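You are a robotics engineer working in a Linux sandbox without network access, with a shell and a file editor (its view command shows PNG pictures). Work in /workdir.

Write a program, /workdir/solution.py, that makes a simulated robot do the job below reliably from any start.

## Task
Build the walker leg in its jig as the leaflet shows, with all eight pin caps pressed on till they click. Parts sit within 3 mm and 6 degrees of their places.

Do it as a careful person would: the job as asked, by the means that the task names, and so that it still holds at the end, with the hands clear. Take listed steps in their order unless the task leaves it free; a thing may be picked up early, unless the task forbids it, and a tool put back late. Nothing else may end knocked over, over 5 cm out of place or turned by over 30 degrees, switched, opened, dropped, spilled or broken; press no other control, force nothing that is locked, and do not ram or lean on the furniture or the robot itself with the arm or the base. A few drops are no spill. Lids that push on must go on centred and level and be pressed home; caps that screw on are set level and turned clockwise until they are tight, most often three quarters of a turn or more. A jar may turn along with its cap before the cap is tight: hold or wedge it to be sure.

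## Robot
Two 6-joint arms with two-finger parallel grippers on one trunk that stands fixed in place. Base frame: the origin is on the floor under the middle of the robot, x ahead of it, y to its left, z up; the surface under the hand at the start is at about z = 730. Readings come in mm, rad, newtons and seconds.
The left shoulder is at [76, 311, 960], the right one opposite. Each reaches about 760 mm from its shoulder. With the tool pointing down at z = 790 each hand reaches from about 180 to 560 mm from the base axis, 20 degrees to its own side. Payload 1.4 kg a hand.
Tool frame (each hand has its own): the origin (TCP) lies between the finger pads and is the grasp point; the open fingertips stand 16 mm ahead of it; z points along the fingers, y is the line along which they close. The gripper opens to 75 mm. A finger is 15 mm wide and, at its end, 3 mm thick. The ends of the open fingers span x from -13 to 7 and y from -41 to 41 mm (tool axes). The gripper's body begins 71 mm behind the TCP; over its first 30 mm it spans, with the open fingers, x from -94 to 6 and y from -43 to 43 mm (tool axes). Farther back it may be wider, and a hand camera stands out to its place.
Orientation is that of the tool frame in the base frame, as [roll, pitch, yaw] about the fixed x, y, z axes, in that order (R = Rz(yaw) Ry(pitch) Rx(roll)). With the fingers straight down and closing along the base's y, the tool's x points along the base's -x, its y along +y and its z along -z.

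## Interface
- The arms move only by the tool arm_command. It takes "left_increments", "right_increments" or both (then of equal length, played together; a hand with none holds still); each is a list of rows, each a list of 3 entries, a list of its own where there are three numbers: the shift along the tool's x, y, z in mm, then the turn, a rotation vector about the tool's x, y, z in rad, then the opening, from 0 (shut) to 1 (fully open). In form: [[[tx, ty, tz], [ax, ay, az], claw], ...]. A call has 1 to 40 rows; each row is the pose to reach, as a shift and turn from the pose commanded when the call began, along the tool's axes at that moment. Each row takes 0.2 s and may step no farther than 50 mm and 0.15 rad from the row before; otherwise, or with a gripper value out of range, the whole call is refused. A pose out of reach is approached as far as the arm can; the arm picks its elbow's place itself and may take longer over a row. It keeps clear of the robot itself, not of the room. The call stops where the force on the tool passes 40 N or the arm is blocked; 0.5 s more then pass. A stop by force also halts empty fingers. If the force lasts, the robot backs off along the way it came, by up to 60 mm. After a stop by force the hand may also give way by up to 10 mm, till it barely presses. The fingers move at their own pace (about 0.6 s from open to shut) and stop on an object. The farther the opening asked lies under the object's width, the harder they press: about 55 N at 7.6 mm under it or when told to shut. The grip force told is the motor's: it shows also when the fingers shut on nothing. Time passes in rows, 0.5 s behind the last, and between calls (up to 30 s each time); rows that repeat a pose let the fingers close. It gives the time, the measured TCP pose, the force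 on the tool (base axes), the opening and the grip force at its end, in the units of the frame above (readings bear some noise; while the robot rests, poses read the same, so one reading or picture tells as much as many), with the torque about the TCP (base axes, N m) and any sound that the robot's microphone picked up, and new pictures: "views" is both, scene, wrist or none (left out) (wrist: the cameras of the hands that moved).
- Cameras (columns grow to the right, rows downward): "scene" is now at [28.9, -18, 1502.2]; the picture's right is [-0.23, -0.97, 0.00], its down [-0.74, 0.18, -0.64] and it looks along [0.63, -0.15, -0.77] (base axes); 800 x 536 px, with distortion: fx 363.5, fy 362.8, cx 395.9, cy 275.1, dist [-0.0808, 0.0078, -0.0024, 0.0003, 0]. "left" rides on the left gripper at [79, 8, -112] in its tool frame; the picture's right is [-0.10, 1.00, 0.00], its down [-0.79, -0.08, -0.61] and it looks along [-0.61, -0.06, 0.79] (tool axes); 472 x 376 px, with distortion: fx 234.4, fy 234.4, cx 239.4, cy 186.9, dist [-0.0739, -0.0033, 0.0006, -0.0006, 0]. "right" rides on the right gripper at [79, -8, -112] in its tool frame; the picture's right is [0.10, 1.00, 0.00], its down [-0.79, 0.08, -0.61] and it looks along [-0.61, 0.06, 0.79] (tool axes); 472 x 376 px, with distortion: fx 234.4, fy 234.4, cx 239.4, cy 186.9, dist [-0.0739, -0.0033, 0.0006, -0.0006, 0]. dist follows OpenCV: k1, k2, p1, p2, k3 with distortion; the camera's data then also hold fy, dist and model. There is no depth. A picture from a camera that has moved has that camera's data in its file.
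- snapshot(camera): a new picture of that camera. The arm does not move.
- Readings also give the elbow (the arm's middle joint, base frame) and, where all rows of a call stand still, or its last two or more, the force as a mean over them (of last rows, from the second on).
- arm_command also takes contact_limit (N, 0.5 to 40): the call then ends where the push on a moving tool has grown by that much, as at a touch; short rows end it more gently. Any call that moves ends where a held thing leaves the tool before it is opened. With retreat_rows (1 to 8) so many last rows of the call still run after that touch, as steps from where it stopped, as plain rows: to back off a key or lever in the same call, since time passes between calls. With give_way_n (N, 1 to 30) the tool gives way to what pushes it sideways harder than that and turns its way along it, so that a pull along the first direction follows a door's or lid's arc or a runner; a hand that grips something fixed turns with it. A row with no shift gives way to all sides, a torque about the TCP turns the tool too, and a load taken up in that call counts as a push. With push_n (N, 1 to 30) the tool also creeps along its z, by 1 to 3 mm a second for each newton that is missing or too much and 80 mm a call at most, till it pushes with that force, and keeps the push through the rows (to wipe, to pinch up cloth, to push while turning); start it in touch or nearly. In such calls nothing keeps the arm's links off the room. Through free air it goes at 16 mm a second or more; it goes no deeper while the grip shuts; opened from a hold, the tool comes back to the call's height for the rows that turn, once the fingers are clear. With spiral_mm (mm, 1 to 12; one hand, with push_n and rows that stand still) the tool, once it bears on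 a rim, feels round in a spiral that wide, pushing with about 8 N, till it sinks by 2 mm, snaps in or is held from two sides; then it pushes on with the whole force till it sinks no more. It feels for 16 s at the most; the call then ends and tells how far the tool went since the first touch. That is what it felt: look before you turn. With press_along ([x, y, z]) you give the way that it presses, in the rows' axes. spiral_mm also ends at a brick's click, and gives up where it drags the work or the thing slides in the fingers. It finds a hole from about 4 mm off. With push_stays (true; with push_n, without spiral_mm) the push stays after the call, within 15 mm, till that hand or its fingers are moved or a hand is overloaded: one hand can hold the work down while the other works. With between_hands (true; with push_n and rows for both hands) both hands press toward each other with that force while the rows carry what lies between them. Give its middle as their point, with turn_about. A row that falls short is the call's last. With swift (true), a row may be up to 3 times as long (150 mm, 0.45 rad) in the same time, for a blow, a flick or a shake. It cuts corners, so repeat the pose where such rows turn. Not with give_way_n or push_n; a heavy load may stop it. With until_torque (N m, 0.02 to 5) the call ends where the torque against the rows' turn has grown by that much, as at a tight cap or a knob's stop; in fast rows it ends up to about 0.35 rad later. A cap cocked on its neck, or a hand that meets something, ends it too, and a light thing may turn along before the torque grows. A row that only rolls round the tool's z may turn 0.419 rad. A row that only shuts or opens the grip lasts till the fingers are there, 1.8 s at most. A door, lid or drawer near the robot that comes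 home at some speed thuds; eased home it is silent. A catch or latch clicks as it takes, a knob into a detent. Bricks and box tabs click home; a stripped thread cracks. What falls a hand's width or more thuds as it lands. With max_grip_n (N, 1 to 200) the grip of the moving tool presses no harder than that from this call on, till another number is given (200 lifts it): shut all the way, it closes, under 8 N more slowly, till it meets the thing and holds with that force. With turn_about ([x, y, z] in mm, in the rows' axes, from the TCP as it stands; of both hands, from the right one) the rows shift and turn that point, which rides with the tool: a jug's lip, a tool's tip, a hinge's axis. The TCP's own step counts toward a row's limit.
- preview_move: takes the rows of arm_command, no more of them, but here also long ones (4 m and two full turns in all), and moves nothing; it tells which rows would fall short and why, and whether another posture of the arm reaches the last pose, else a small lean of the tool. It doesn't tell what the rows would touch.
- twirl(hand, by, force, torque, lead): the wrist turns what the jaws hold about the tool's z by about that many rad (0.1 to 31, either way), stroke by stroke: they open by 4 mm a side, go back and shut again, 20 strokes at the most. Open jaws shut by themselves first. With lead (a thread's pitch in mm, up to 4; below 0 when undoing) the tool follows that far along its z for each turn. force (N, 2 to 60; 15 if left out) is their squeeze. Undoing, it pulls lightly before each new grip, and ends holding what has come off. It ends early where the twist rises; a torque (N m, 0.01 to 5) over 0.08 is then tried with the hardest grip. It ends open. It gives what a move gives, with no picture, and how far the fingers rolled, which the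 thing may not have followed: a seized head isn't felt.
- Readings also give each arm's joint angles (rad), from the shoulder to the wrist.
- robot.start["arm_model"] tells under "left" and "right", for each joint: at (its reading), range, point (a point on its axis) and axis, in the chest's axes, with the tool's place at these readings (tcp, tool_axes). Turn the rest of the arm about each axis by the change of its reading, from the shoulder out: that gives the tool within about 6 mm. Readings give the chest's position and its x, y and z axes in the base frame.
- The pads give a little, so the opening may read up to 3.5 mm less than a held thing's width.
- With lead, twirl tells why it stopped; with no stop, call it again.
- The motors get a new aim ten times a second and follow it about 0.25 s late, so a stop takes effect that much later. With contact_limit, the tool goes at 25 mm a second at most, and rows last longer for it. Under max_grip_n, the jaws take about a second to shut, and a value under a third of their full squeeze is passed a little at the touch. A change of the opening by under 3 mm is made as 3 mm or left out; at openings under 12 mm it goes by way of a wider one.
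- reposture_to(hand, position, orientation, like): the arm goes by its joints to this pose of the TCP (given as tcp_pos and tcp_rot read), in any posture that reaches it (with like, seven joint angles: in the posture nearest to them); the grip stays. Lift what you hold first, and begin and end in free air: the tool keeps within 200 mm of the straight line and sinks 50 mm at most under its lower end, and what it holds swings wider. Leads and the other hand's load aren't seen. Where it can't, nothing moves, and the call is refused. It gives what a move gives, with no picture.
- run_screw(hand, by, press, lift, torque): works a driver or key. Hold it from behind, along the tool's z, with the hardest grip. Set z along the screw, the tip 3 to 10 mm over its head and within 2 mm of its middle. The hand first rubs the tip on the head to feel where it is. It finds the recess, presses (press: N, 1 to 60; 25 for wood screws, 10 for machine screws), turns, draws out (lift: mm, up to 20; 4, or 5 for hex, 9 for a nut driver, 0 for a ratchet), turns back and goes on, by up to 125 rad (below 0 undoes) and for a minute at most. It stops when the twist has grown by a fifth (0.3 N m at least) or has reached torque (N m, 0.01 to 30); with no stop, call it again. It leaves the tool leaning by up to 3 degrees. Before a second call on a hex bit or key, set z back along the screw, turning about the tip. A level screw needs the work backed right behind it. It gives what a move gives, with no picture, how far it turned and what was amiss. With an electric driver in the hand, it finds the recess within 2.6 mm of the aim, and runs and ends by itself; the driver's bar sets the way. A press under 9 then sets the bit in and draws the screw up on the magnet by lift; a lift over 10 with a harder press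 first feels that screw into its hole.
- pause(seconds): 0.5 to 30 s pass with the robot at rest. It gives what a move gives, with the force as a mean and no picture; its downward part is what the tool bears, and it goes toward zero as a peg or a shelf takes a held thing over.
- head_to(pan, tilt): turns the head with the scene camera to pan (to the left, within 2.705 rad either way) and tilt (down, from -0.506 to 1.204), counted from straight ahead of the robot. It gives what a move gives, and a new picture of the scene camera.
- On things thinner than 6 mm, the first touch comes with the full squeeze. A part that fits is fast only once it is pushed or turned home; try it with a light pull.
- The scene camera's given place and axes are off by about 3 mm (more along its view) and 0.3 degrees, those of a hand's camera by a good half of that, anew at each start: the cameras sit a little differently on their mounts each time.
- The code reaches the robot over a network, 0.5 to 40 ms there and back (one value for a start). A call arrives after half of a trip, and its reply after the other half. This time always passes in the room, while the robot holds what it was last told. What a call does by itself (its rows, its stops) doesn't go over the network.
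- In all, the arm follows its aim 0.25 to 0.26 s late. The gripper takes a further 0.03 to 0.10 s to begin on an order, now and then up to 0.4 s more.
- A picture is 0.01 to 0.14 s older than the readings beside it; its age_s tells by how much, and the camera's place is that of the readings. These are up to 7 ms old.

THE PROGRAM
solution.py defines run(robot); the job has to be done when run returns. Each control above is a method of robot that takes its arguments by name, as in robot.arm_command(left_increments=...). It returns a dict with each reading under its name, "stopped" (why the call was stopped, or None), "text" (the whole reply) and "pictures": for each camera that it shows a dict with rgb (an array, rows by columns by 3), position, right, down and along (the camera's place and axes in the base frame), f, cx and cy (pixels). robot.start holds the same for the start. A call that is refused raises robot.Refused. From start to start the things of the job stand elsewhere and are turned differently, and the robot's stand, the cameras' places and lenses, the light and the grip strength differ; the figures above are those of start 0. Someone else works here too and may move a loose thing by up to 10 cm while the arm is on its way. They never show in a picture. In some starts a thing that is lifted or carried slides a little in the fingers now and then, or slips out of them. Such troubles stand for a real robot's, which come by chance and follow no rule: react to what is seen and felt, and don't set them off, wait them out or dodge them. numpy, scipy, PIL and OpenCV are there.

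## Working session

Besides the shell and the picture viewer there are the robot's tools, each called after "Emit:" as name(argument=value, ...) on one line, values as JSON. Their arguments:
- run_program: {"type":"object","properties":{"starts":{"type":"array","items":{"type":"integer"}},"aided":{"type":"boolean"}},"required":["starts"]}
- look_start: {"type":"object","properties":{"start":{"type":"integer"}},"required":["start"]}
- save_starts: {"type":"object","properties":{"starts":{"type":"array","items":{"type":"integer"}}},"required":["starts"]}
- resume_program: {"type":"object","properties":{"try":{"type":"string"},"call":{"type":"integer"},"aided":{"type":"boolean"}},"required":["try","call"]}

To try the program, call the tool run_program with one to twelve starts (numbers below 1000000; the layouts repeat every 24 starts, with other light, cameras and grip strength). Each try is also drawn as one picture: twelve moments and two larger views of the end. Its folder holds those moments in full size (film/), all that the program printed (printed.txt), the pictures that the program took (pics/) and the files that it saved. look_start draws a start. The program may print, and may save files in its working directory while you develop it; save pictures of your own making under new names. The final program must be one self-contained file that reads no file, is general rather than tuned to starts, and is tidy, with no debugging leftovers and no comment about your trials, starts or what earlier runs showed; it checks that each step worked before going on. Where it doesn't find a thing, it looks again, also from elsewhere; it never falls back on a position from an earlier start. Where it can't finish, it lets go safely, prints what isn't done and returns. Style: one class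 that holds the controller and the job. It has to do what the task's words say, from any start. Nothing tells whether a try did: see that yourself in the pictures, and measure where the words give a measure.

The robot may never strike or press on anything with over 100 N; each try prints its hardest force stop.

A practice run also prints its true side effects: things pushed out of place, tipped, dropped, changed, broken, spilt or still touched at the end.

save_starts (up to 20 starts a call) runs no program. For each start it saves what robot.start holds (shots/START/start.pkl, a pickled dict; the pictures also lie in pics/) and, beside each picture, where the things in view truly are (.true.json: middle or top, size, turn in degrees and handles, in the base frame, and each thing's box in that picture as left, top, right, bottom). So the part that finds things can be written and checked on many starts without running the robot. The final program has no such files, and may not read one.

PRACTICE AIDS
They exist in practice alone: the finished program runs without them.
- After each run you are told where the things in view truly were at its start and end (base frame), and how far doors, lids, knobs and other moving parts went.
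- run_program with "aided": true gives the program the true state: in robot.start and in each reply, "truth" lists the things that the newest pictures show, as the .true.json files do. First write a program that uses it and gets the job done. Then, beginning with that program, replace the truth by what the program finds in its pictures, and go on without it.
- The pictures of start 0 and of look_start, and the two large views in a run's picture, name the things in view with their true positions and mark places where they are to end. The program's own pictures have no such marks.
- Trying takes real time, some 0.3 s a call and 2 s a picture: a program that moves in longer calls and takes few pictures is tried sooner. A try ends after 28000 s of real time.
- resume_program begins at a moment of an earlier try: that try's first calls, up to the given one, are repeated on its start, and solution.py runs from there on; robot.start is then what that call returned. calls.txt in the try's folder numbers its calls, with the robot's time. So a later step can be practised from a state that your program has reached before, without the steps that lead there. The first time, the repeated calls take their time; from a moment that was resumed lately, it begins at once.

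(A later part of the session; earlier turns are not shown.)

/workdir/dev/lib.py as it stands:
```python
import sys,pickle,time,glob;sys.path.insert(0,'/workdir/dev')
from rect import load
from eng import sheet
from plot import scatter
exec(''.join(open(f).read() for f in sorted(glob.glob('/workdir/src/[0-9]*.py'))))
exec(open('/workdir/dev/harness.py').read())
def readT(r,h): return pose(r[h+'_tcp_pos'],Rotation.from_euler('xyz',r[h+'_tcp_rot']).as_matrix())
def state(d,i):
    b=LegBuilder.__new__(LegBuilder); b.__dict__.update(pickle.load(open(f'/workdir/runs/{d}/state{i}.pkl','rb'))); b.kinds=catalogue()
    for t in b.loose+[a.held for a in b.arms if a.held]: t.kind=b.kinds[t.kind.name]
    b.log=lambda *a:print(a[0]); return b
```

```bash
cd /workdir && cat src/80_planning.py
```

```text
    # ------------------------------------------------------------ planning

    def open_seats(self, name):
        return [seat for seat in self.seats if seat.name == name and seat.place is None]

    def relief(self, without=None, floor=0.0):
        """The heights of all that stands on the table. What is beside and behind the board, as the leaflet, is taken to be tall."""
        def box(x, y):
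            return grid(x, y)[[0, 2, 3, 1]]

        if self.board is None:
            return relief_of([(box((150, 950), (-750, 750)), BOARD + 50)])
        sure = [thing for thing in self.loose if thing.merit > CREDIBLE[thing.name] + 0.1 or thing is without]
        bodies = [(SHAPES['board'], self.board), *self.standing(), *[(thing.kind.body, thing.T) for thing in sure if thing is not without]]
        patches = [patch for body, T in bodies for patch in patches_of(body, T)]
        parts = np.vstack([apply(thing.T, thing.kind.body.hull) for thing in sure] + [self.board[:3, 3]])
        back = max(patches[0][0][:, 0].max() + 45, parts[:, 0].max() + 18)
        for side in (1, -1):
            edge = max((side * patches[0][0][:, 1]).max() + 70, (side * parts[:, 1]).max() + 35)
            patches.append((box((150, 950), (side * edge, side * 750)), TABLE + 40))
        patches += [(box((back + rise / 5, 950), (-750, 750)), TABLE + rise + 20) for rise in range(0, 240, 20)]
        return relief_of(patches + [(box((150, 950), (-750, 750)), floor)] * (floor > 0))

    def grasp_costs(self, arm, relief, places, grasps, widths, rise, care=1.0, slack=0.0, press=0.0):
        """For each grasp, its least cost over the places that the part may have, and the number of that place."""
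        costs = np.full((len(places), len(grasps)), np.inf)
        for batch in batches(np.argwhere(places[:, 2, :3] @ grasps[:, :3, 2].T < -0.5), 5000):
            T = places[batch[:, 0]] @ grasps[batch[:, 1]]
            cost = posture_cost(arm.side, arm.error, T, rise, care)
            keep = np.isfinite(cost) & (apply(T, [(1, 0, 16)])[:, 0, 2] + slack > TABLE)
            (i, j), T, cost = batch[keep].T, T[keep], cost[keep]
            for bad in self.shunned:
                cost += 2.5 * np.exp(((T[:, :3, :3] * bad[:3, :3]).sum((1, 2)) - 3) / 0.3 - (norm(T[:, :3, 3] - bad[:3, 3]) / 25) ** 2)
            costs[i, j] = cost + room_cost(relief, T, widths[j], slack, press)
        return costs.min(0), costs.argmin(0)

    def homes(self, kind):
        """All the poses in the jig's frame that a part of a kind may still be given, and the seat of each."""
        pairs = [(seat.T @ S, seat) for seat in self.open_seats(kind.name) for S in kind.symmetries]
        return np.array([T for T, _ in pairs]), [seat for _, seat in pairs]

    def goal_costs(self, arm, relief, kind, grasps, widths):
        places = shifted(self.jig @ self.homes(kind)[0], SOLE_PROUD * Z * (kind.name == 'sole'))
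        return self.grasp_costs(arm, relief, places, grasps, widths, 45, 1.5, 3.0 if arm.held else 0.0)

    def spots(self, relief, kind):
        """Poses on the board, in several turns, round which there is room for a part."""
        p = grid(np.arange(260, 620, 20), np.arange(-340, 341, 20), [BOARD])
        free = self.bare & (np.abs(at(relief.sharp, relief_pixels(CELLS)) - BOARD) < 0.5)
        room = CELL * at(cv2.distanceTransform(np.uint8(free), cv2.DIST_L2, 3), (p[:, 1::-1] - CELLS[0, 0, ::-1]) / CELL)
        p = p[room > min(kind.radius + (30 if kind.name == 'cap' else 10), room.max() - 6)]
        return pose(p[::len(p) // 30 + 1, None], about(2, np.arange(24) * np.pi / 12)).reshape(-1, 4, 4)

    def route(self, kind, holds, relief, direct=True):
        """Chooses among the holds (arm, grasps, widths, costs) and says where the part goes next, or gives None.

        The plan holds the arm, the number of the grasp, and either a seat and the part's pose in the jig's frame
        or no seat and the pose in which the part is laid down to be gripped anew.
        """
        best, detour = Record(cost=np.inf), REGRASP_COST * (1 + self.regrasps)
        homes, seats = self.homes(kind)
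        for arm, grasps, widths, costs in holds if direct else ():
            cost, k = self.goal_costs(arm, relief, kind, grasps, widths)
            i = (cost + costs).argmin()
            if cost[i] + costs[i] < best.cost:
                best = Record(cost=cost[i] + costs[i], arm=arm, index=i, place=homes[k[i]], seat=seats[k[i]])
        if best.cost < detour + min(hold[3].min() for hold in holds):
            return best
        spots = self.spots(relief, kind)
        finals = [(arm, kind.costs + self.goal_costs(arm, relief, kind, kind.grasps, kind.widths)[0]) for arm in self.arms]

        def at_spots(arm, attitude, grasps, widths, costs, slack=0.0):
            """The cheapest grasp at each spot, and its cost."""
            costs = costs + room_cost(FLAT, attitude @ grasps, widths, slack)
            few = cheapest_of_each_turn(grasps, costs)
            if not len(few):
                return np.zeros(len(spots), int), np.full(len(spots), np.inf)
            cost = posture_cost(arm.side, arm.error, spots[:, None] @ (attitude @ grasps[few]), 45) + costs[few]
            return few[cost.argmin(1)], cost.min(1)

        onward = {}
        for release, rest, penalty in kind.lays:
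            key = rest.tobytes()
            if key not in onward:
                ahead = np.min([at_spots(arm, rest @ S, kind.grasps, kind.widths, costs)[1]
                                for arm, costs in finals for S in kind.symmetries[:1 if kind.name == 'cap' else None]], 0)
                onward[key] = np.minimum(ahead, 30 + 10 * (rest[2, 2] < 0.5) + norm(spots[:, :2, 3] - [380, 0]) / 50)
            for arm, grasps, widths, costs in holds:
                raised, slack = shifted(release, 1.5 * Z), 3.0 if arm.held else 0.0
                index, cost = at_spots(arm, raised, grasps, widths, costs, slack)
                cost += onward[key] + penalty + detour
                for j in np.argsort(cost)[:40]:
                    if cost[j] >= best.cost:
                        break
                    if np.isfinite(room_cost(relief, spots[j] @ raised @ grasps[index[j]], widths[index[j]], slack)):
                        best = Record(cost=cost[j], arm=arm, index=index[j], place=spots[j] @ raised, rest=spots[j] @ rest, seat=None)
        return best if best.cost < np.inf else None

    def plan_pick(self, thing):
        """The route for a loose part, with the tool's pose on it and the width between the fingers."""
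        kind, relief, best = thing.kind, self.relief(thing), None
        for makeshift in (False, True):
            if best and best.cost < 22:
                break
            grasps, widths, costs = makeshifts(kind) if makeshift else (kind.grasps, kind.widths, kind.costs)
            places, holds, tools = thing.T @ kind.symmetries, [], {}
            for arm in self.arms:
                cost, place = self.grasp_costs(arm, relief, places, grasps, widths, 40, press=3.0 * makeshift)
                k = np.flatnonzero(np.isfinite(cost))
                if len(k):
                    holds.append((arm, grasps[k], widths[k], cost[k] + costs[k] + 4 * makeshift + 0.7 * (arm is not self.busy)))
                    tools[arm.name] = places[place[k]] @ grasps[k], widths[k]
            plan = self.route(kind, holds, relief, not makeshift) if holds else None
            if plan and not (best and best.cost < plan.cost):
                best, plan.makeshift = plan, makeshift
                plan.tool, plan.width = (a[plan.index] for a in tools[plan.arm.name])
                plan.opening = plan.width + (TIGHT_PLAY if cramped(relief, plan.tool, plan.width + AMPLE_PLAY) else AMPLE_PLAY)
        return best

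    def plan_touch(self, arms, points, relief):
        """The cost, the arm and the tool's pose about the point of touch with which the shut fingertips best reach all the points."""
        R = tool_turn(*grid(np.arange(24) * np.pi / 12, (-0.15, 0, 0.2, 0.4, 0.6, 0.75), (-0.5, -0.2, 0, 0.2, 0.5)).T)
        tips = np.outer(1.25 - 5.75 * np.clip(5 * R[:, 2, 0], -1, 1), X) + 16 * Z
        hands = pose(R=R) @ pose(-tips)
        costs = np.array([sum(self.grasp_costs(arm, relief, pose(point + 6 * Z)[None], hands, np.zeros(len(R)), 40, 2.0)[0]
                              for point in points) for arm in arms])
        i, j = np.unravel_index(costs.argmin(), costs.shape)
        return Record(cost=costs[i, j], arm=arms[i], hand=hands[j])

    def plan_drag(self, thing, top):
        """The shift after which a part is best taken, with the touch on its top that makes it; or None."""
        kind, relief, options = thing.kind, self.relief(thing), []
        grasps, widths, costs = (a[::7] for a in makeshifts(kind))
        points = apply(thing.T, kind.body.points[::3])
        ceiling = TABLE if points[:, 2].max() < BOARD + 5 and points[:, 2].min() < TABLE + 4 and np.abs(thing.T[2, :3]).max() > 0.99 else BOARD
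        rest = max((rest[:3, :3] for rest in kind.rests + [kind.rests[0] @ S for S in kind.symmetries]), key=lambda R: R[2] @ thing.T[2, :3])
        level = rot(np.cross(thing.T[:3, :3] @ rest[2], Z)) @ thing.T[:3, :3]
        for shift in grid((-70, -35, -14, 0, 14, 24), (-110, -50, -14, 0, 14, 50, 110), [0]):
            T = shifted(resting(kind.body, level), (*(thing.xy + shift[:2]), 0))
            outline = apply(T, kind.body.hull)[:, :2]
            on_board = beyond(self.board, BOARD_SIZE, T[:2, 3]).max() < -8
            beside = beyond(self.board, BOARD_SIZE, outline).max(1).min() > 3 and outline[:, 0].min() > self.board[0, 3] - BOARD_SIZE[1] / 2
            swept = points + np.linspace(0.5, 1, 8)[:, None, None] * shift
            if norm(shift) and (on_board or beside) and at(relief.sharp, relief_pixels(swept)).max() < ceiling + 1:
                places = shifted(T, (BOARD if on_board else TABLE) * Z) @ kind.symmetries
                cost = min((self.grasp_costs(arm, relief, places, grasps, widths, 40, press=3.0)[0] + costs).min() for arm in self.arms)
                options.append((cost + norm(shift) / 40, shift))
        self.log('drag options %d %s' % (len(options), sorted((round(c, 1), *s[:2]) for c, s in options)[:3]))
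        for cost, shift in sorted(options, key=lambda option: option[0]):
            touch = self.plan_touch(self.arms, [top, top + shift], relief)
            if cost + touch.cost < np.inf:
                touch.shift = shift
                return touch
```

```bash
cd /workdir && cat src/90_steps.py
```

```text
    # ------------------------------------------------------------ handling

    def bear(self, arm, grip, steps, point=(0, 0, 0)):
        """Takes what sits at grip in the hand through steps of (its pose, the force that it exerts at a point of it, rows)."""
        try:
            self.play(arm, [(self.steer(arm, T @ inv(grip), force, apply(T, [point])[0]), rows) for T, force, rows in steps])
        except Setback as setback:  # a stop against the work does no harm, and what came of it is looked at next
            self.log('STOP in bear: %s' % setback)
            self.play(arm, [(arm.q, 2)])

    def confirm_hold(self, arm):
        """Gives the part up as fallen if the fingers no longer have it."""
        held = arm.held
        if abs(arm.width - held.width + 1) > 4.5 if held.firm else arm.width < 2:
            self.log('width %.1f of %.1f' % (arm.width, held.width))
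            self.leads.append(Record(name=held.kind.name, xy=apply(self.carried(arm), [held.kind.centre])[0, :2], score=0.9))
            self.upset.add(held.kind.name)
            self.release(arm)
            raise Setback('the %s is not in the fingers as it should be' % held.kind.name)

    def follow(self, arm, thing, spread):
        """Finds a part anew as the hand comes down on it."""
        view = self.look(arm)
        found = refind(view, thing, spread, self.screens(thing), 0.7)
        self.log('  refind %.2f' % found.merit, gap(thing.T, found.T), view, None, 'near')
        if found.merit < CREDIBLE[thing.name] - 0.1:
            self.lift(arm, 30)
            raise Setback('the %s is not where it was' % thing.name)
        thing.T = found.T

    def drag(self, thing):
        """Shifts a part with the shut fingertips pressed on its top."""
        line = apply(thing.T, [thing.kind.centre]) + np.outer(np.arange(0, 40, 0.5), Z)
        top = apply(inv(thing.T), line)
        top = top[hidden(thing.kind.body, top, top[-1] + thing.T[2, :3]).argmin()] + 0.6 * thing.T[2, :3]
        plan = self.plan_drag(thing, apply(thing.T, [top])[0])
        if plan is None:
            return
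        arm = plan.arm
        self.log('DRAG %s %s by %s %s' % (thing.name, thing.xy.round(), plan.shift, arm.name))
        self.use(arm)
        arm.claw = 1.0
        self.hover(arm, shifted(plan.hand, apply(thing.T, [top])[0]), 30)
        for spread, height, claw in ((5, 18, 1.0), (2, 6, 0.0)):
            self.follow(arm, thing, spread)
            arm.claw, start = claw, pose(apply(thing.T, [top])[0])
            self.lower(arm, start @ plan.hand, height)
        tip, pull = inv(plan.hand), unit(plan.shift)
        self.bear(arm, tip, [(start, -1 * Z, 4), (start, -4 * Z, 4)])
        for force in (1, 2.5, 4, 6):
            here = self.tool(arm) @ tip
            left = norm(plan.shift) - gap(start, here)[:3] @ pull
            self.log('  dragging, left %.1f' % left, gap(start, here))
            if left > 3:
                self.bear(arm, tip, [(shifted(start, plan.shift), force * pull - 4 * Z, int(left / 5) + 4)])
        thing.T = shifted(thing.T, gap(start, self.tool(arm) @ tip)[:3] * [1, 1, 0])
        thing.xy = apply(thing.T, [thing.kind.centre])[0, :2]
        self.upset.add(thing.name)
        self.lift(arm, 50)

    def pick(self, thing):
        """Takes a loose part in the fingers; one that cannot be taken where it lies is dragged elsewhere first."""
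        failures = self.failures_at(thing.xy)
        plan = self.plan_pick(thing) if failures % 4 < 3 else None
        if plan is None:
            self.shunned.append(thing.T)
            if failures:
                self.drag(thing)
            raise Setback('there is no way to take the %s' % thing.name)
        arm, inner = plan.arm, inv(thing.T) @ plan.tool
        self.log('PICK %s %s %s cost %.1f lean %.0f w %.0f %s' % (thing.name, thing.xy.round(), arm.name, plan.cost, np.degrees(np.arccos(min(1, -plan.tool[2, 2]))), plan.width, 'seat' if plan.seat else 'LAY' + '*' * plan.makeshift))
        self.use(arm)
        arm.claw = 1.0
        self.hover(arm, plan.tool, 30)
        self.shunned.append(plan.tool)
        for spread, height in ((5, 13), (2, 0)):
            self.follow(arm, thing, spread)
            arm.claw = min(1.0, plan.opening / OPEN)
            self.lower(arm, thing.T @ inner, height)
        for again in (True, False):
            off = gap(thing.T @ inner, self.tool(arm))
            self.log('  at %.0f' % (plan.opening - plan.width), off)
            if off[2] < 2.2 + (not again) + 3 * plan.makeshift and norm(off[:2]) < 3.5:
                break
            if not again:
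                self.lift(arm, 40)
                raise Setback('the fingers met something beside the %s' % thing.name)
            self.lower(arm, thing.T @ inner, 0)
        if plan.makeshift:  # the fingertips stay on the ground while they close, to get as much of the part as they can
            self.bear(arm, inv(inner), [(thing.T, -2.5 * Z, 4)], inner[:3, 3])
        grip = inv(self.tool(arm)) @ thing.T
        grip[1, 3] = inv(inner)[1, 3]
        self.set_opening(arm, 0, 6)
        self.loose = [other for other in self.loose if other is not thing]
        seen = inv(nudged(arm.mount, arm.error[MOUNT])) @ grip
        arm.held = Record(kind=thing.kind, seen=seen, anchor=seen, width=plan.width, firm=not plan.makeshift, score=0.65, failures=0)
        self.confirm_hold(arm)
        self.shunned.pop()
        self.lift(arm, 40)
        self.confirm_hold(arm)
        view = self.look(arm)
        score = self.check_grip(arm, view, first=True)
        self.log('  grip %.2f w %.1f' % (score, arm.width), gap(grip, self.grip(arm)), view, arm, 'grip')
        if score > 0.5 and arm.held.firm:  # the part sits midway between the fingers, which tells how the camera is mounted
            middle = apply(arm.held.seen @ inner, [PAD])
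            self.learn(arm, lambda error, _: apply(nudged(arm.mount, error[MOUNT]), middle)[:, 1], np.array([[0.25]]))

    def release(self, arm):
        """Takes the load off the part, opens the fingers and lifts them clear."""
        held, arm.held = arm.held, None
        self.play(arm, [(arm.q, 2)])
        self.set_opening(arm, max(held.width, arm.width) + TIGHT_PLAY + 1, 5)
        self.lift(arm, 50)

    def lay_down(self, arm, plan):
        kind = arm.held.kind
        self.hover(arm, plan.place @ inv(self.grip(arm)), 28)
        self.check_grip(arm, self.look(arm))
        for height in (10, -3):
            self.lower(arm, plan.place @ inv(self.grip(arm)), height)
        self.regrasps += 1
        self.loose.append(Record(kind=kind, name=kind.name, T=plan.rest, xy=plan.rest[:2, 3], merit=0.9, fresh=False))
        self.release(arm)

    def deliver(self, arm):
        """Takes the held part to its seat, or to where it can be gripped better."""
        held = arm.held
        hold = arm, inv(self.grip(arm))[None], np.array([held.width]), np.zeros(1)
        plan = self.route(held.kind, [hold], self.relief(), direct=held.firm and held.failures < (2 if held.kind.name == 'cap' else 3))
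        if plan is None:
            self.put_aside(arm)
        elif plan.seat is None:
            self.log('LAY %s cost %.1f' % (plan.place[:3, 3].round(), plan.cost))
            self.lay_down(arm, plan)
        else:
            self.log('SEAT %s cost %.1f lean %.0f' % (plan.place[:2, 3].round(), plan.cost, np.degrees(np.arccos(min(1, -(plan.place @ inv(self.grip(arm)))[2, 2])))))
            self.insert(arm, plan.seat, plan.place)

    def put_aside(self, arm):
        """Sets the held part down, however it is held, on the nearest free spot."""
        kind, T = arm.held.kind, self.carried(arm)
        spots = self.spots(self.relief(), kind)
        places = spots @ resting(kind.body, T[:3, :3])
        place = places[np.minimum(posture_cost(arm.side, arm.error, places @ inv(self.grip(arm)), 45), 1e3).argmin()]
        self.upset.add(kind.name)
        self.log('ASIDE %s' % place[:3, 3].round())
        self.lay_down(arm, Record(place=shifted(place, 1.5 * Z), rest=place))

    # ------------------------------------------------------------ fitting

    def line_up(self, arm, first):
        """Brings the held part to just over a pose in the jig's frame, by sight of both."""
        for _ in range(2):
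            self.hover(arm, self.jig @ first @ inv(self.grip(arm)), 26)
            for height in (13, 5):
                self.lower(arm, self.jig @ first @ inv(self.grip(arm)), height)
                self.confirm_hold(arm)
                view = self.look(arm)
                seen = self.sight_jig(arm, view) or self.sight_jig(arm, view, search=True)
                score = self.check_grip(arm, view)
                self.log('  hover %d %s grip %.2f' % (height, view.jig, score), gap(self.jig @ first, self.carried(arm)))
                if not seen and view.matched < 0.3:
                    break
            else:
                return
            self.log('', None, view, arm, 'nojig')
            self.lift(arm, 30)
            self.regain_jig(arm)
        self.shunned.append(self.jig @ first @ inv(self.grip(arm)))
        raise Setback('the jig cannot be seen from over the seat')

    def insert(self, arm, seat, place):
        """Puts the held part into a seat, where it is to have a pose in the jig's frame."""
        held, entry = arm.held, ENTRIES[seat.name]
        firsts = np.array([first_touch(place, entry.depth, way) for way in entry.ways])
        k = (np.minimum(posture_cost(arm.side, arm.error, self.jig @ firsts @ inv(self.grip(arm)), 40), 50)
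             + [2 * seat.tried.count(i) for i in range(len(firsts))]).argmin()
        seat.tried.append(k)
        self.line_up(arm, firsts[k])
        way, first, home = entry.ways[k], self.jig @ firsts[k], self.jig @ place
        if way is STRAIGHT:
            steps = [(shifted(first, -2 * Z), 0 * Z, 3), (shifted(first, -2 * Z), -1.5 * Z, 2)]
            steps += [(shifted(first, -4 * Z), d - 2 * Z, 2) for d in (X, Y, -X, -Y)] + [(home, -3 * Z, 3)]
        else:
            side, down = home[:3, :3] @ way.toward, shifted(first, -3 * Z)
            within, home = shifted(first, 3.5 * side - 3.5 * Z), shifted(home, max(entry.depth - 9, 0) * Z)
            steps = [(down, 0 * Z, 3), (down, -1.5 * Z, 2), (within, 2.5 * side - 1.5 * Z, 5), (within, 2.5 * side - 1.5 * Z, 1), (home, 1.5 * side - 3 * Z, 5)]
        self.heard = ''
        self.bear(arm, self.grip(arm), steps + [(home, -entry.push * Z, 3), (home, -entry.push * Z, 1), (home, -2 * Z, 3)], way.low)
        self.jig_doubt = self.jig_doubt + [0.5, 0.5, 1e-5]
        self.confirm_hold(arm)
        view = self.look(arm)
        self.sight_jig(arm, view)
        score = self.check_grip(arm, view)
        off = gap(self.jig @ place, self.carried(arm))
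        self.log('  pushed way %d %s grip %.2f' % (k, view.jig, score), off, view, arm, 'in')
        sunk = off[2] < entry.home and norm(off[:2]) < 3.5 and norm(off[3:5]) < 0.05 + 0.08 * (seat.name in ('cap', 'sole'))
        if seat.name == 'cap' and (sunk or 'snap' in self.heard):
            sunk = self.click(arm, self.grip(arm), self.carried(arm)) or sunk
        if not sunk:
            held.failures += 1
            self.shunned.append(home @ inv(self.grip(arm)))
            self.lift(arm, entry.depth + 20)
            raise Setback('the %s did not go in' % seat.name)
        self.release(arm)
        self.secure(arm, seat, place)

    def click(self, arm, grip, T):
        """Presses what sits at grip in the hand, and is now at T, down harder and harder until a cap clicks."""
        for force in CLICK_FORCES:
            if 'snap' not in self.heard:
                self.bear(arm, grip, [(T, -force * Z, 7), (T, -force * Z, 2), (T, -2 * Z, 5)])
                self.log('  press %d heard %s' % (force, self.heard), gap(T, self.tool(arm) @ grip))
        return 'snap' in self.heard

    def poke(self, arm, point, force):
        """Presses down on a point with the tips of the shut fingers; with no force given, until a cap clicks."""
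        touch = self.plan_touch([arm], [point], self.relief())
        if touch.cost == np.inf:
            return
        arm.claw, T, tip = 0.0, pose(point), inv(touch.hand)
        self.hover(arm, T @ inv(tip), 22)
        jig = self.jig
        self.sight_jig(arm, self.look(arm))
        T = self.jig @ inv(jig) @ T
        for height in (12, 5):
            self.lower(arm, T @ inv(tip), height)
        self.bear(arm, tip, [(T, -1 * Z, 4), (T, -(force or 4) * Z, 5), (T, -(force or 4) * Z, 2), (T, -2 * Z, 3)])
        self.log('  poked', gap(T, self.tool(arm) @ tip))
        if not force:
            self.click(arm, tip, T)
        arm.claw = 1.0
        self.lift(arm, 50)

    def judge(self, view, name, place):
        """Fits a part at its seat; the find tells whether it sits as it should."""
        body, home = SHAPES[name], self.jig @ place
        others = [(other, self.jig @ T) for other, T in self.built if T is not place]
        starts = [home, shifted(home, 5 * Z)] + [shifted(home, 10 * Z)] * (ENTRIES[name].depth > 10)
        prior = belief((2, 2, 4), 0.01 if name == 'cap' else 0.05)
        fits = [fit(view, [(body, np.eye(4))], T, prior, (4, 3) + FINE, others) for T in starts]
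        found = max(fits, key=lambda f: f.score + 0.04 * (f is fits[0]))
        off, colours = gap(home, found.T), tints(view.rgb[silhouette(view, [(body, found.T)], -1) & view.free])
        self.log('  judge %s %s n%d %s like %.2f' % (name, ' '.join('%.2f' % f.score for f in fits), found.count, view.jig, likeness(colours, name).sum() / (len(colours) + 1)), off, view, None, 'judge')
        found.there = found.score > CREDIBLE[name] and norm(off[:2]) < 5 and (name != 'cap' or likeness(colours, name).sum() > 0.6 * len(colours))
        found.seated = found.there and norm(off[:3]) < 2.8 and norm(off[3:]) < 0.06
        return found

    def secure(self, arm, seat, place):
        """Checks a part that was let go in its seat, and presses it home if it needs that."""
        kind, cap, views = self.kinds[seat.name], seat.name == 'cap', []
        for attempt in range(4):
            if cap and 'snap' in self.heard:
                break
            if attempt < 2:
                views.append(self.look(arm))
                self.sight_jig(arm, views[-1])
            else:
                views.append(self.look_at((self.jig @ place)[:2, 3], 215, views) or views[-1])
            found = self.judge(views[-1], seat.name, place)
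            if found.seated and attempt >= {'cap': 3, 'sole': 1}.get(seat.name, 0):
                self.unheard += cap
                break
            if attempt % 2 == 0 and (found.there or seat.name == 'sole'):
                top = (2, -13, 16) if seat.name == 'sole' else kind.centre * [1, 1, 2]
                self.poke(self.busy, apply(found.T if found.there else self.jig @ place, [top])[0], None if cap else 6)
        else:
            xy = apply(found.T, [kind.centre])[0, :2]
            self.leads.append(Record(name=seat.name, xy=xy, score=0.9))
            self.upset.add(seat.name)
            if found.there:
                self.loose.append(Record(kind=kind, name=seat.name, T=found.T, xy=xy, merit=found.score, fresh=False))
            raise Setback('the %s does not sit right' % seat.name)
        seat.place, self.regrasps = place, 0
        self.log('DONE %s' % seat.name)

    def audit(self):
        """Looks whether the blocks, the sole and the links are still in their seats, and opens the seat of one that is not."""
        for seat in self.seats:
            seat.checked = seat.place is None or seat.name == 'cap'
        views = []
        while len(views) < 4 and (doubted := [seat for seat in self.seats if not seat.checked]):
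            view = self.look_at(np.mean([(self.jig @ seat.place)[:2, 3] for seat in doubted], 0), 240, views)
            if view is None:
                return
            if view.matched < 0.3:
                self.regain_jig(self.busy)
            views.append(view)
            for seat in doubted:
                found = self.judge(view, seat.name, seat.place)
                seat.checked = found.count > 25 and found.score > 0.33 and norm(gap(self.jig @ seat.place, found.T)[:3]) < 3.5
        for seat in self.seats:
            if not seat.checked:
                place, seat.place = seat.place, None
                self.log('AUDIT %s' % seat.name)
                self.secure(self.busy, seat, place)

    # ------------------------------------------------------------ the job

    def recover(self):
        """After a setback: gets the working hand clear and finds out whether it still has its part."""
        arm = self.busy
        try:
            if arm and arm.held:
                self.set_opening(arm, 0)
                self.confirm_hold(arm)
            if arm and self.tool(arm)[2, 3] < BOARD + 60:
                self.lift(arm, 45)
        except Setback:
            pass

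    def step(self, name):
        """One step toward filling a seat of a kind."""
        held = self.busy and self.busy.held
        if self.jig is None:
            self.survey()
        elif held:
            (self.deliver if held.kind.name == name else self.put_aside)(self.busy)
        else:
            thing = self.find(name)
            if name == 'cap' and ('cap' in self.upset or abs(thing.T[2, 3] - BOARD) > 3):
                self.examine(thing)
            self.pick(thing)

    def build(self):
        """Fills the seats in the leaflet's order, with a check before the links, before the caps and at the end."""
        audits, setbacks, most = [4, 8, 16], 0, 0
        while setbacks < 20 and self.regrasps < 9:
            filled = next((i for i, seat in enumerate(self.seats) if seat.place is None), len(self.seats))
            count = len(self.built) - 1
            if count > most:
                most, setbacks = count, 0
            try:
                if audits and filled >= audits[0]:
                    self.audit()
                    audits.pop(0)
                elif filled < len(self.seats):
                    self.step(self.seats[filled].name)
                else:
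                    return
            except (Setback, self.robot.Refused) as setback:
                self.log('SETBACK %s' % setback)
                setbacks += 5 if isinstance(setback, Missing) else 1
                self.recover()

    def finish(self):
        """Sets down whatever is still held, takes the hands away and tells what is not done."""
        for arm in self.arms:
            for action in (self.put_aside, self.put_aside, self.release, self.park, self.park):
                try:
                    if arm.held or action == self.park:
                        action(arm)
                except (Setback, self.robot.Refused):
                    self.recover()
        missing = [seat.name for seat in self.seats if seat.place is None] + ['the click of a cap'] * self.unheard
        print('Not done: %s.' % ', '.join(missing) if missing else 'The leg is built and all eight caps clicked.')


def run(robot):
    builder = LegBuilder(robot)
    builder.build()
    builder.finish()
```

```bash
cd /workdir && cat dev/harness.py dev/full.py dev/vw.py; grep -n "" runs/025_start15/dbg.txt | sed -n '/DONE shin/,$p' | tail -n +25 | cut -c1-220 | grep -v "hover\|refind\| at " | head -150
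```

```text
import pickle, time, traceback, os
np.set_printoptions(suppress=True, precision=2, linewidth=170)
def show(d): return '[%.1f %.1f %.1f|%.2f %.2f %.2f]' % (*d[:3], *np.degrees(d[3:]))
LIMIT_CALLS = 900
class Logged:
    def __init__(s, robot): s.r = robot; s.start = robot.start; s.Refused = robot.Refused; s.log = [('start', {}, robot.start)]; s.views = {}
    def __getattr__(s, name):
        def f(**k):
            if len(s.log) > LIMIT_CALLS: raise TimeoutError('calls')
            r = getattr(s.r, name)(**k); s.log.append((name, k, r)); return r
        return f
    def save(s):
        for i, (n, k, r) in enumerate(s.log):
            if r.get('pictures'): s.log[i] = (n, k, dict(r, pictures={c: dict(p, rgb=cv2.imencode('.png', p['rgb'])[1]) for c, p in r['pictures'].items()}))
        pickle.dump((s.log, s.views), open('log.pkl', 'wb'))
def truth(robot, name): 
    return [pose([*t['centre'][:2], t['foot_top_z'][0]], about(2, np.radians(t['yaw']))) for t in robot.start['truth'] if t['name'] == name]
def overlay(view, bodies, others=(), sc=3, name=None):
    im = cv2.resize((255 * (view.rgb[..., ::-1] / 255.) ** .7).astype(np.uint8), None, fx=sc, fy=sc, interpolation=cv2.INTER_CUBIC)
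    for i, b in enumerate(bodies):
        e = seen_edges(view, [b], [o for o in bodies if o is not b])
        for x, y in (project(view, e[:, :3]) + .5) * sc - .5: cv2.circle(im, (int(x * 16), int(y * 16)), 12, (255, 0, 255), -1, cv2.LINE_AA, 4)
    if name: cv2.imwrite(name + '.jpg', im[:270 * sc])
    return im
NAME={'hip block':'hip','knee block':'knee','foot block':'foot','foot sole':'sole','thigh link':'thigh','shin link':'shin','pin cap':'cap'}
def _log(self, tag, d=None, view=None, arm=None, what='v'):
    n = len(self.robot.log) - 1
    if tag:
        with open('dbg.txt', 'a') as f: print(n, tag, '' if d is None else show(d), file=f)
    if view is not None:
        bodies = self.standing() + ([(arm.held.kind.body, self.carried(arm))] if arm and arm.held else []) + [(t.kind.body, t.T) for t in self.loose]
        self.robot.views[n] = dict(T=view.T, free=np.packbits(view.free), what=what, bodies=[([k for k in SHAPES if SHAPES[k] is b][0], T) for b, T in bodies])
if 'LegBuilder' in globals(): LegBuilder.log = _log


def run(robot):
    robot = Logged(robot); b = LegBuilder(robot); t0 = time.process_time()
    try:
        b.build(); b.finish()
    except Exception:
        with open('dbg.txt', 'a') as f: traceback.print_exc(file=f)
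        print('EXCEPTION')
    b.log('END filled %d cpu %.0f' % (len(b.built) - 1, time.process_time() - t0))
    robot.save()
exec(open('/workdir/dev/lib.py').read())
def load_run(d):
    L,V=pickle.load(open(f'/workdir/runs/{d}/log.pkl','rb')); return L,V
def view_of(L,V,i):
    n,k,r=L[i]; c,p=list(r['pictures'].items())[0]; v=make_view(dict(p,rgb=cv2.imdecode(p['rgb'],1))); v.bodies=[]
    if i in V: v.T=V[i]['T']; v.free=np.unpackbits(V[i]['free'])[:v.free.size].reshape(v.free.shape)>0; v.bodies=[(SHAPES[k],T) for k,T in V[i]['bodies']]; v.names=[k for k,T in V[i]['bodies']]
    return v
if __name__=='__main__':
    a=sys.argv[1:]; opt={k:v for k,v in (x.split('=') for x in a if '=' in x)}; a=[x for x in a if '=' not in x]; ims=[]; sc=int(opt.get('sc',1)); cols=int(opt.get('cols',3))
    for x in a:
        if not x.isdigit(): L,V=load_run(x); continue
        i=int(x)
        while not L[i][2].get('pictures'): i-=1
        v=view_of(L,V,i); im=overlay(v,v.bodies if opt.get('o','1')=='1' else [],sc=sc)
        if 'crop' in opt: x0,y0,x1,y1=[int(t)*sc for t in opt['crop'].split(',')]; im=im[y0:y1,x0:x1].copy()
        cv2.putText(im,str(i),(4,16),0,.55,(0,255,255),2); ims.append(im)
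    h,w=max(i.shape[0] for i in ims),max(i.shape[1] for i in ims); ims=[np.pad(i,((0,h-i.shape[0]),(0,w-i.shape[1]),(0,0))) for i in ims]
    cols=min(cols,len(ims)); ims+=[ims[0]*0]*(-len(ims)%cols); cv2.imwrite('/tmp/m.png',np.vstack([np.hstack(ims[i:i+cols]) for i in range(0,len(ims),cols)]))
166:306   grip 0.73 w 12.8 [-0.1 -0.3 -0.1|0.00 -0.04 0.00]
167:306 SEAT [-19.  32.] cost 0.0 lean 0 
170:315   pushed way 0 jig 0.69 n767 chi5 grip 0.79 [0.3 -0.1 0.6|-0.26 -0.34 -0.12]
171:316   press 22 heard snap [0.6 -0.5 -1.2|-0.33 -0.07 -0.14]
172:319 DONE cap 
173:321 stock cap [ 395. -376.] jig 0.72 n395 chi11: cap[ 401. -380.]0.68/0 cap[ 366. -329.]0.78/0 
174:321 PICK cap [ 401. -380.] right cost 0.0 lean 0 w 14 seat 
178:330   grip 0.67 w 12.8 [-0.1 -0.3 -0.0|0.00 -0.01 0.00]
179:330 SEAT [11. 32.] cost 0.0 lean 0 
182:338   pushed way 0 jig 0.66 n757 chi2 grip 0.64 [0.3 0.2 0.5|-0.38 -0.50 -0.09]
183:339   press 22 heard snap [-0.2 0.3 -1.2|-0.66 -0.07 -0.24]
184:342 DONE cap 
185:344 stock cap [ 366. -329.] jig 0.53 n146 chi1: cap[ 366. -330.]0.76/0 cap[ 387. -265.]0.79/0 cap[ 365. -330.]0.76/0 
186:344 PICK cap [ 365. -330.] right cost 0.0 lean 0 w 14 seat 
190:353   grip 0.69 w 12.8 [-0.7 -0.3 -0.2|0.01 0.04 0.00]
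191:353 SEAT [11. -2.] cost 0.0 lean 0 
192:357   slid? 0.56 -> 0.56 [-0.0 -0.0 0.0|0.00 -0.04 -0.00]
194:359   slid? 0.57 -> 0.57 [0.0 0.0 -0.0|0.01 0.05 -0.00]
196:361   pushed way 0 jig 0.56 n760 chi3 grip 0.65 [-0.8 -1.6 7.6|-0.93 -0.63 -0.10]
197:362 SETBACK the cap did not go in 
198:363 SEAT [-89. -28.] cost 0.0 lean 0 
201:371   pushed way 0 jig 0.66 n982 chi7 grip 0.81 [0.1 -0.2 1.1|-0.27 -0.27 0.18]
202:372   press 22 heard snap [-0.2 -0.1 -1.0|-0.25 0.03 0.12]
203:375 DONE cap 
204:377 stock cap [ 387. -265.] jig 0.59 n180 chi3: cap[ 386. -264.]0.77/0 cap[ 386. -264.]0.78/0 
205:377 PICK cap [ 386. -264.] right cost 0.0 lean 0 w 14 seat 
209:386   grip 0.89 w 12.5 [0.2 -0.3 -0.0|0.00 0.23 0.00]
210:386 SEAT [-89.   6.] cost 0.0 lean 0 
211:390   slid? 0.69 -> 0.69 [0.0 -0.0 -0.1|-0.01 0.04 0.00]
213:392   slid? 0.68 -> 0.68 [0.0 -0.0 -0.1|0.02 -0.03 -0.00]
215:394   slid? 0.70 -> 0.71 [0.1 0.0 -0.0|-0.01 0.06 -0.00]
216:394   pushed way 0 jig 0.65 n1050 chi10 grip 0.70 [-0.4 -0.1 0.4|-0.63 -0.30 0.14]
217:395   press 22 heard snap [-0.3 0.1 -0.1|-0.35 -0.30 0.00]
218:398 DONE cap 
219:400 stock cap [ 229. -298.] jig 0.00 n0: cap[ 233. -302.]0.75/0 cap[ 262. -213.]0.75/0 
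220:400 PICK cap [ 233. -302.] right cost 0.3 lean 8 w 14 seat 
224:409   grip 0.78 w 12.8 [-0.4 -0.3 -0.3|-0.02 -0.18 -0.01]
225:409 SEAT [ 97. -28.] cost 0.1 lean 8 
226:413   slid? 0.56 -> 0.56 [-0.0 -0.0 0.1|0.00 -0.01 0.00]
228:415   slid? 0.58 -> 0.58 [-0.0 0.0 0.1|0.01 -0.01 -0.00]
230:417   slid? 0.54 -> 0.54 [-0.0 0.0 0.2|-0.01 0.05 -0.00]
231:417   pushed way 0 jig 0.63 n1329 chi2 grip 0.54 [-0.1 0.6 1.2|0.51 0.30 0.01]
232:418   press 22 heard snap [-1.6 -0.0 -1.6|0.02 0.52 -0.07]
233:421 DONE cap 
234:423 stock cap [ 262. -213.] jig 0.59 n538 chi6: cap[ 263. -213.]0.63/0 cap[ 263. -213.]0.64/0 
235:423 PICK cap [ 263. -213.] right cost 0.0 lean 0 w 14 seat 
239:432   grip 0.85 w 12.8 [-1.4 -0.3 -0.8|-0.01 0.09 0.00]
240:432 SEAT [97.  6.] cost 0.0 lean 0 
241:436   slid? 0.62 -> 0.62 [-0.0 0.0 -0.1|-0.00 -0.01 0.00]
243:438   slid? 0.60 -> 0.60 [0.0 0.0 -0.1|0.00 0.02 -0.00]
245:440   slid? 0.45 -> 0.46 [-0.0 -0.0 0.7|0.01 -0.02 0.00]
246:440   pushed way 0 jig 0.61 n1569 chi14 grip 0.45 [1.4 1.4 7.3|1.05 0.64 -0.10]
247:441 SETBACK the cap did not go in 
248:442 SEAT [11. -2.] cost 0.0 lean 0 
249:446   slid? 0.60 -> 0.60 [-0.0 -0.1 -0.3|-0.02 0.04 0.00]
251:448   slid? 0.65 -> 0.65 [0.0 0.1 0.1|0.02 -0.01 0.00]
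253:450   slid? 0.51 -> 0.52 [-0.0 0.0 -0.1|-0.00 -0.03 -0.00]
254:450   pushed way 0 jig 0.57 n1833 chi1 grip 0.51 [0.2 -0.1 1.2|0.29 0.64 0.01]
255:451   press 22 heard snap [-0.2 -0.5 -0.6|0.08 0.70 -0.11]
256:454 DONE cap 
257:456 stock cap [223. -58.] jig 0.67 n990 chi8: cap[ 213. -134.]0.52/0 cap[230. -60.]0.67/0 
258:456 PICK cap [230. -60.] right cost 0.5 lean 7 w 14 seat 
262:465   grip 0.75 w 12.8 [-0.5 -0.1 -0.3|-0.03 -0.05 -0.02]
263:465 SEAT [-19.  -2.] cost 0.1 lean 8 
264:469   slid? 0.64 -> 0.64 [0.0 0.0 -0.1|-0.02 -0.03 -0.00]
266:471   slid? 0.56 -> 0.56 [0.0 -0.1 -0.0|-0.01 0.01 -0.00]
268:473   slid? 0.41 -> 0.41 [-0.0 -0.0 -0.0|0.00 -0.02 -0.00]
269:473   pushed way 0 jig 0.61 n1837 chi2 grip 0.41 [-0.2 0.0 0.6|-0.30 0.15 -0.00]
270:474   press 22 heard snap [-0.2 -0.1 -1.0|-0.22 0.02 0.03]
271:477 DONE cap 
272:479 stock cap [ 213. -134.] jig 0.63 n738 chi7: cap[ 213. -134.]0.51/0 cap[ 213. -134.]0.51/0 cap[ 213. -134.]0.51/0 
273:485 examine 0 up [0.5  0.63 0.84] lying [0.41 0.56 0.69] holes [-0.21 -0.15  0.08] 
274:485 PICK cap [ 213. -134.] right cost 4.2 lean 8 w 14 seat 
277:491 SETBACK the cap is not where it was 
278:494 stock cap [ 213. -134.] jig 0.64 n762 chi2: cap[ 213. -134.]0.44/0 cap[ 214. -133.]0.45/89 
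279:496 stock cap [ 214. -133.] jig 0.64 n1123 chi2: cap[ 214. -134.]0.50/89 cap[ 149. -103.]0.30/90 cap[ 212. -134.]0.60/0 
280:503 examine 0 up [0.64 0.5  0.84] lying [0.47 0.39 0.71] holes [-0.11 -0.21 -0.02] 
281:503 PICK cap [ 212. -134.] right cost 8.6 lean 8 w 14 seat 
284:509 SETBACK the cap is not where it was 
285:512 stock cap [ 212. -134.] jig 0.64 n751 chi4: cap[ 213. -134.]0.45/0 cap[ 212. -134.]0.45/0 
286:514 stock cap [ 212. -134.] jig 0.63 n1114 chi6: cap[ 212. -134.]0.62/0 cap[ 148. -103.]0.30/90 cap[ 212. -135.]0.62/0 
287:521 examine 0 up [0.66 0.56 0.8 ] lying [0.5  0.4  0.69] holes [-0.1  -0.23  0.06] 
288:521 PICK cap [ 212. -135.] right cost 9.2 lean 8 w 14 seat 
291:527 SETBACK the cap is not where it was 
292:530 stock cap [ 212. -135.] jig 0.65 n759 chi2: cap[ 212. -134.]0.42/0 cap[ 214. -133.]0.49/89 
293:536 examine 0 up [0.47 0.65 0.81] lying [0.45 0.54 0.67] holes [-0.24 -0.14  0.01] 
294:536 drag options 0 [] 
295:536 SETBACK there is no way to take the cap 
296:538 survey cap[214. 286.]0.39 
297:540 stock cap [ 220. -452.] jig 0.00 n0:  
298:542 stock cap [ 362. -452.] jig 0.00 n0:  
299:544 stock cap [ 144. -404.] jig 0.00 n0:  
300:546 stock cap [ 432. -452.] jig 0.00 n0:  
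301:548 stock cap [ 178. -498.] jig 0.00 n0:  
302:550 stock cap [ 566. -452.] jig 0.00 n0:  
303:552 stock cap [ 216. -178.] jig 0.68 n445 chi3: cap[ 213. -134.]0.69/0 
304:558 examine 0 up [0.58 0.6  0.82] lying [0.49 0.5  0.53] holes [-0.23 -0.18  0.08] 
305:558 PICK cap [ 213. -134.] right cost 11.5 lean 8 w 14 seat 
308:564 SETBACK the cap is not where it was 
309:567 stock cap [ 213. -134.] jig 0.64 n767 chi1: cap[ 214. -133.]0.53/89 cap[ 214. -134.]0.53/90 
310:573 examine 0 up [0.45 0.66 0.85] lying [0.5  0.53 0.63] holes [-0.22 -0.14  0.05] 
311:573 PICK cap [ 214. -133.] right cost 14.1 lean 7 w 14 seat 
314:579 SETBACK the cap is not where it was 
315:582 stock cap [ 214. -133.] jig 0.63 n765 chi1: cap[ 214. -133.]0.49/89 cap[ 214. -133.]0.49/89 
316:588 examine 0 up [0.42 0.58 0.85] lying [0.5  0.51 0.68] holes [-0.19 -0.19  0.03] 
317:588 PICK cap [ 214. -133.] right cost 16.6 lean 8 w 14 seat 
320:594 SETBACK the cap is not where it was 
321:597 survey cap[213. 286.]0.48 
322:599 stock cap [213. 286.] jig 0.46 n6:  
323:602 stock cap [ 179. -502.] jig 0.00 n0:  
324:604 stock cap [ 221. -452.] jig 0.00 n0:  
325:606 stock cap [ 143. -404.] jig 0.00 n0:  
326:608 stock cap [ 361. -452.] jig 0.00 n0:  
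327:610 stock cap [ 433. -452.] jig 0.00 n0:  
328:612 stock cap [ 567. -452.] jig 0.00 n0:  
329:614 stock cap [ 214. -133.] jig 0.57 n829 chi2: cap[ 213. -134.]0.60/0 cap[ 213. -134.]0.61/0 
330:620 examine 0 up [0.57 0.62 0.79] lying [0.48 0.55 0.65] holes [-0.22 -0.17  0.04] 
331:620 drag options 0 [] 
332:620 SETBACK there is no way to take the cap 
333:622 stock cap [ 213. -134.] jig 0.57 n228 chi1: cap[ 213. -135.]0.58/0 cap[ 213. -135.]0.58/0 
334:628 examine 0 up [0.64 0.61 0.66] lying [0.52 0.55 0.54] holes [-0.14 -0.24 -0.16] 
335:628 PICK cap [ 213. -135.] right cost 18.9 lean 7 w 14 seat 
337:632 SETBACK the cap is not where it was 
338:634 stock cap [ 213. -135.] jig 0.62 n752 chi2: cap[ 213. -134.]0.47/0 cap[ 213. -134.]0.47/0 
339:636 stock cap [ 213. -134.] jig 0.64 n1109 chi3: cap[ 212. -134.]0.56/0 cap[ 148. -102.]0.30/90 cap[ 212. -134.]0.57/0 
340:643 examine 0 up [0.64 0.47 0.84] lying [0.52 0.39 0.69] holes [-0.16 -0.22  0.09] 
341:643 PICK cap [ 212. -134.] right cost 25.3 lean 8 w 14 seat 
344:649 SETBACK the cap is not where it was 
345:652 stock cap [ 212. -134.] jig 0.63 n776 chi2: cap[ 214. -133.]0.52/89 cap[ 214. -133.]0.51/89 
346:658 examine 0 up [0.46 0.57 0.85] lying [0.47 0.49 0.69] holes [-0.21 -0.17  0.  ] 
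347:658 PICK cap [ 214. -133.] right cost 24.0 lean 8 w 14 seat 
350:664 SETBACK the cap is not where it was 
351:667 survey cap[214. 286.]0.46 
352:669 stock cap [214. 286.] jig 0.86 n10:  
353:672 stock cap [ 220. -452.] jig 0.00 n0:  
354:674 stock cap [ 144. -406.] jig 0.00 n0:  
355:676 stock cap [ 178. -498.] jig 0.00 n0:  
356:678 stock cap [ 214. -133.] jig 0.66 n529 chi2: cap[ 213. -134.]0.64/0 cap[ 213. -134.]0.64/0 
357:684 examine 0 up [0.66 0.64 0.55] lying [0.49 0.53 0.44] holes [-0.16 -0.16 -0.27] 
358:684 drag options 0 [] 
359:684 SETBACK there is no way to take the cap 
360:686 stock cap [ 213. -134.] jig 0.68 n735 chi2: cap[ 213. -134.]0.53/0 cap[ 213. -134.]0.54/0 cap[ 213. -134.]0.54/0 
361:692 examine 0 up [0.56 0.61 0.82] lying [0.46 0.55 0.66] holes [-0.26 -0.16 -0.01] 
362:692 PICK cap [ 213. -134.] right cost 25.6 lean 8 w 14 seat 
365:698 SETBACK the cap is not where it was 
366:701 stock cap [ 213. -134.] jig 0.64 n759 chi2: cap[ 213. -134.]0.47/0 cap[ 213. -134.]0.47/0 
367:703 stock cap [ 213. -134.] jig 0.62 n1091 chi4: cap[ 212. -134.]0.54/0 cap[ 212. -134.]0.54/0 
368:710 examine 0 up [0.58 0.53 0.83] lying [0.57 0.56 0.56] holes [-0.19 -0.25  0.06] 
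369:710 PICK cap [ 212. -134.] right cost 30.6 lean 8 w 14 seat 
372:716 SETBACK the cap is not where it was 
```

```bash
cd /workdir && sed -n 274,284p runs/025_start15/dbg.txt | cut -c1-200; python3 dev/vw.py 025_start15 479 481 483 485 488 490 sc=2 cols=3 o=0; grep -n "cap" runs/025_start15/printed.txt | head; ls runs/025_start15
```

```text
485 PICK cap [ 213. -134.] right cost 4.2 lean 8 w 14 seat 
488   refind 0.34 [1.8 -0.6 -0.1|0.11 -0.03 0.15]
490   refind 0.03 [0.3 0.4 0.1|0.00 0.01 0.01]
491 SETBACK the cap is not where it was 
494 stock cap [ 213. -134.] jig 0.64 n762 chi2: cap[ 213. -134.]0.44/0 cap[ 214. -133.]0.45/89 
496 stock cap [ 214. -133.] jig 0.64 n1123 chi2: cap[ 214. -134.]0.50/89 cap[ 149. -103.]0.30/90 cap[ 212. -134.]0.60/0 
503 examine 0 up [0.64 0.5  0.84] lying [0.47 0.39 0.71] holes [-0.11 -0.21 -0.02] 
503 PICK cap [ 212. -134.] right cost 8.6 lean 8 w 14 seat 
506   refind 0.41 [0.9 -0.7 -0.1|0.05 -0.04 0.24]
508   refind 0.01 [5.6 -3.4 0.0|-0.00 0.00 -0.01]
509 SETBACK the cap is not where it was 
1:Not done: cap.
calls.txt
dbg.txt
film
film.png
log.pkl
pics
printed.txt
solution.py
```

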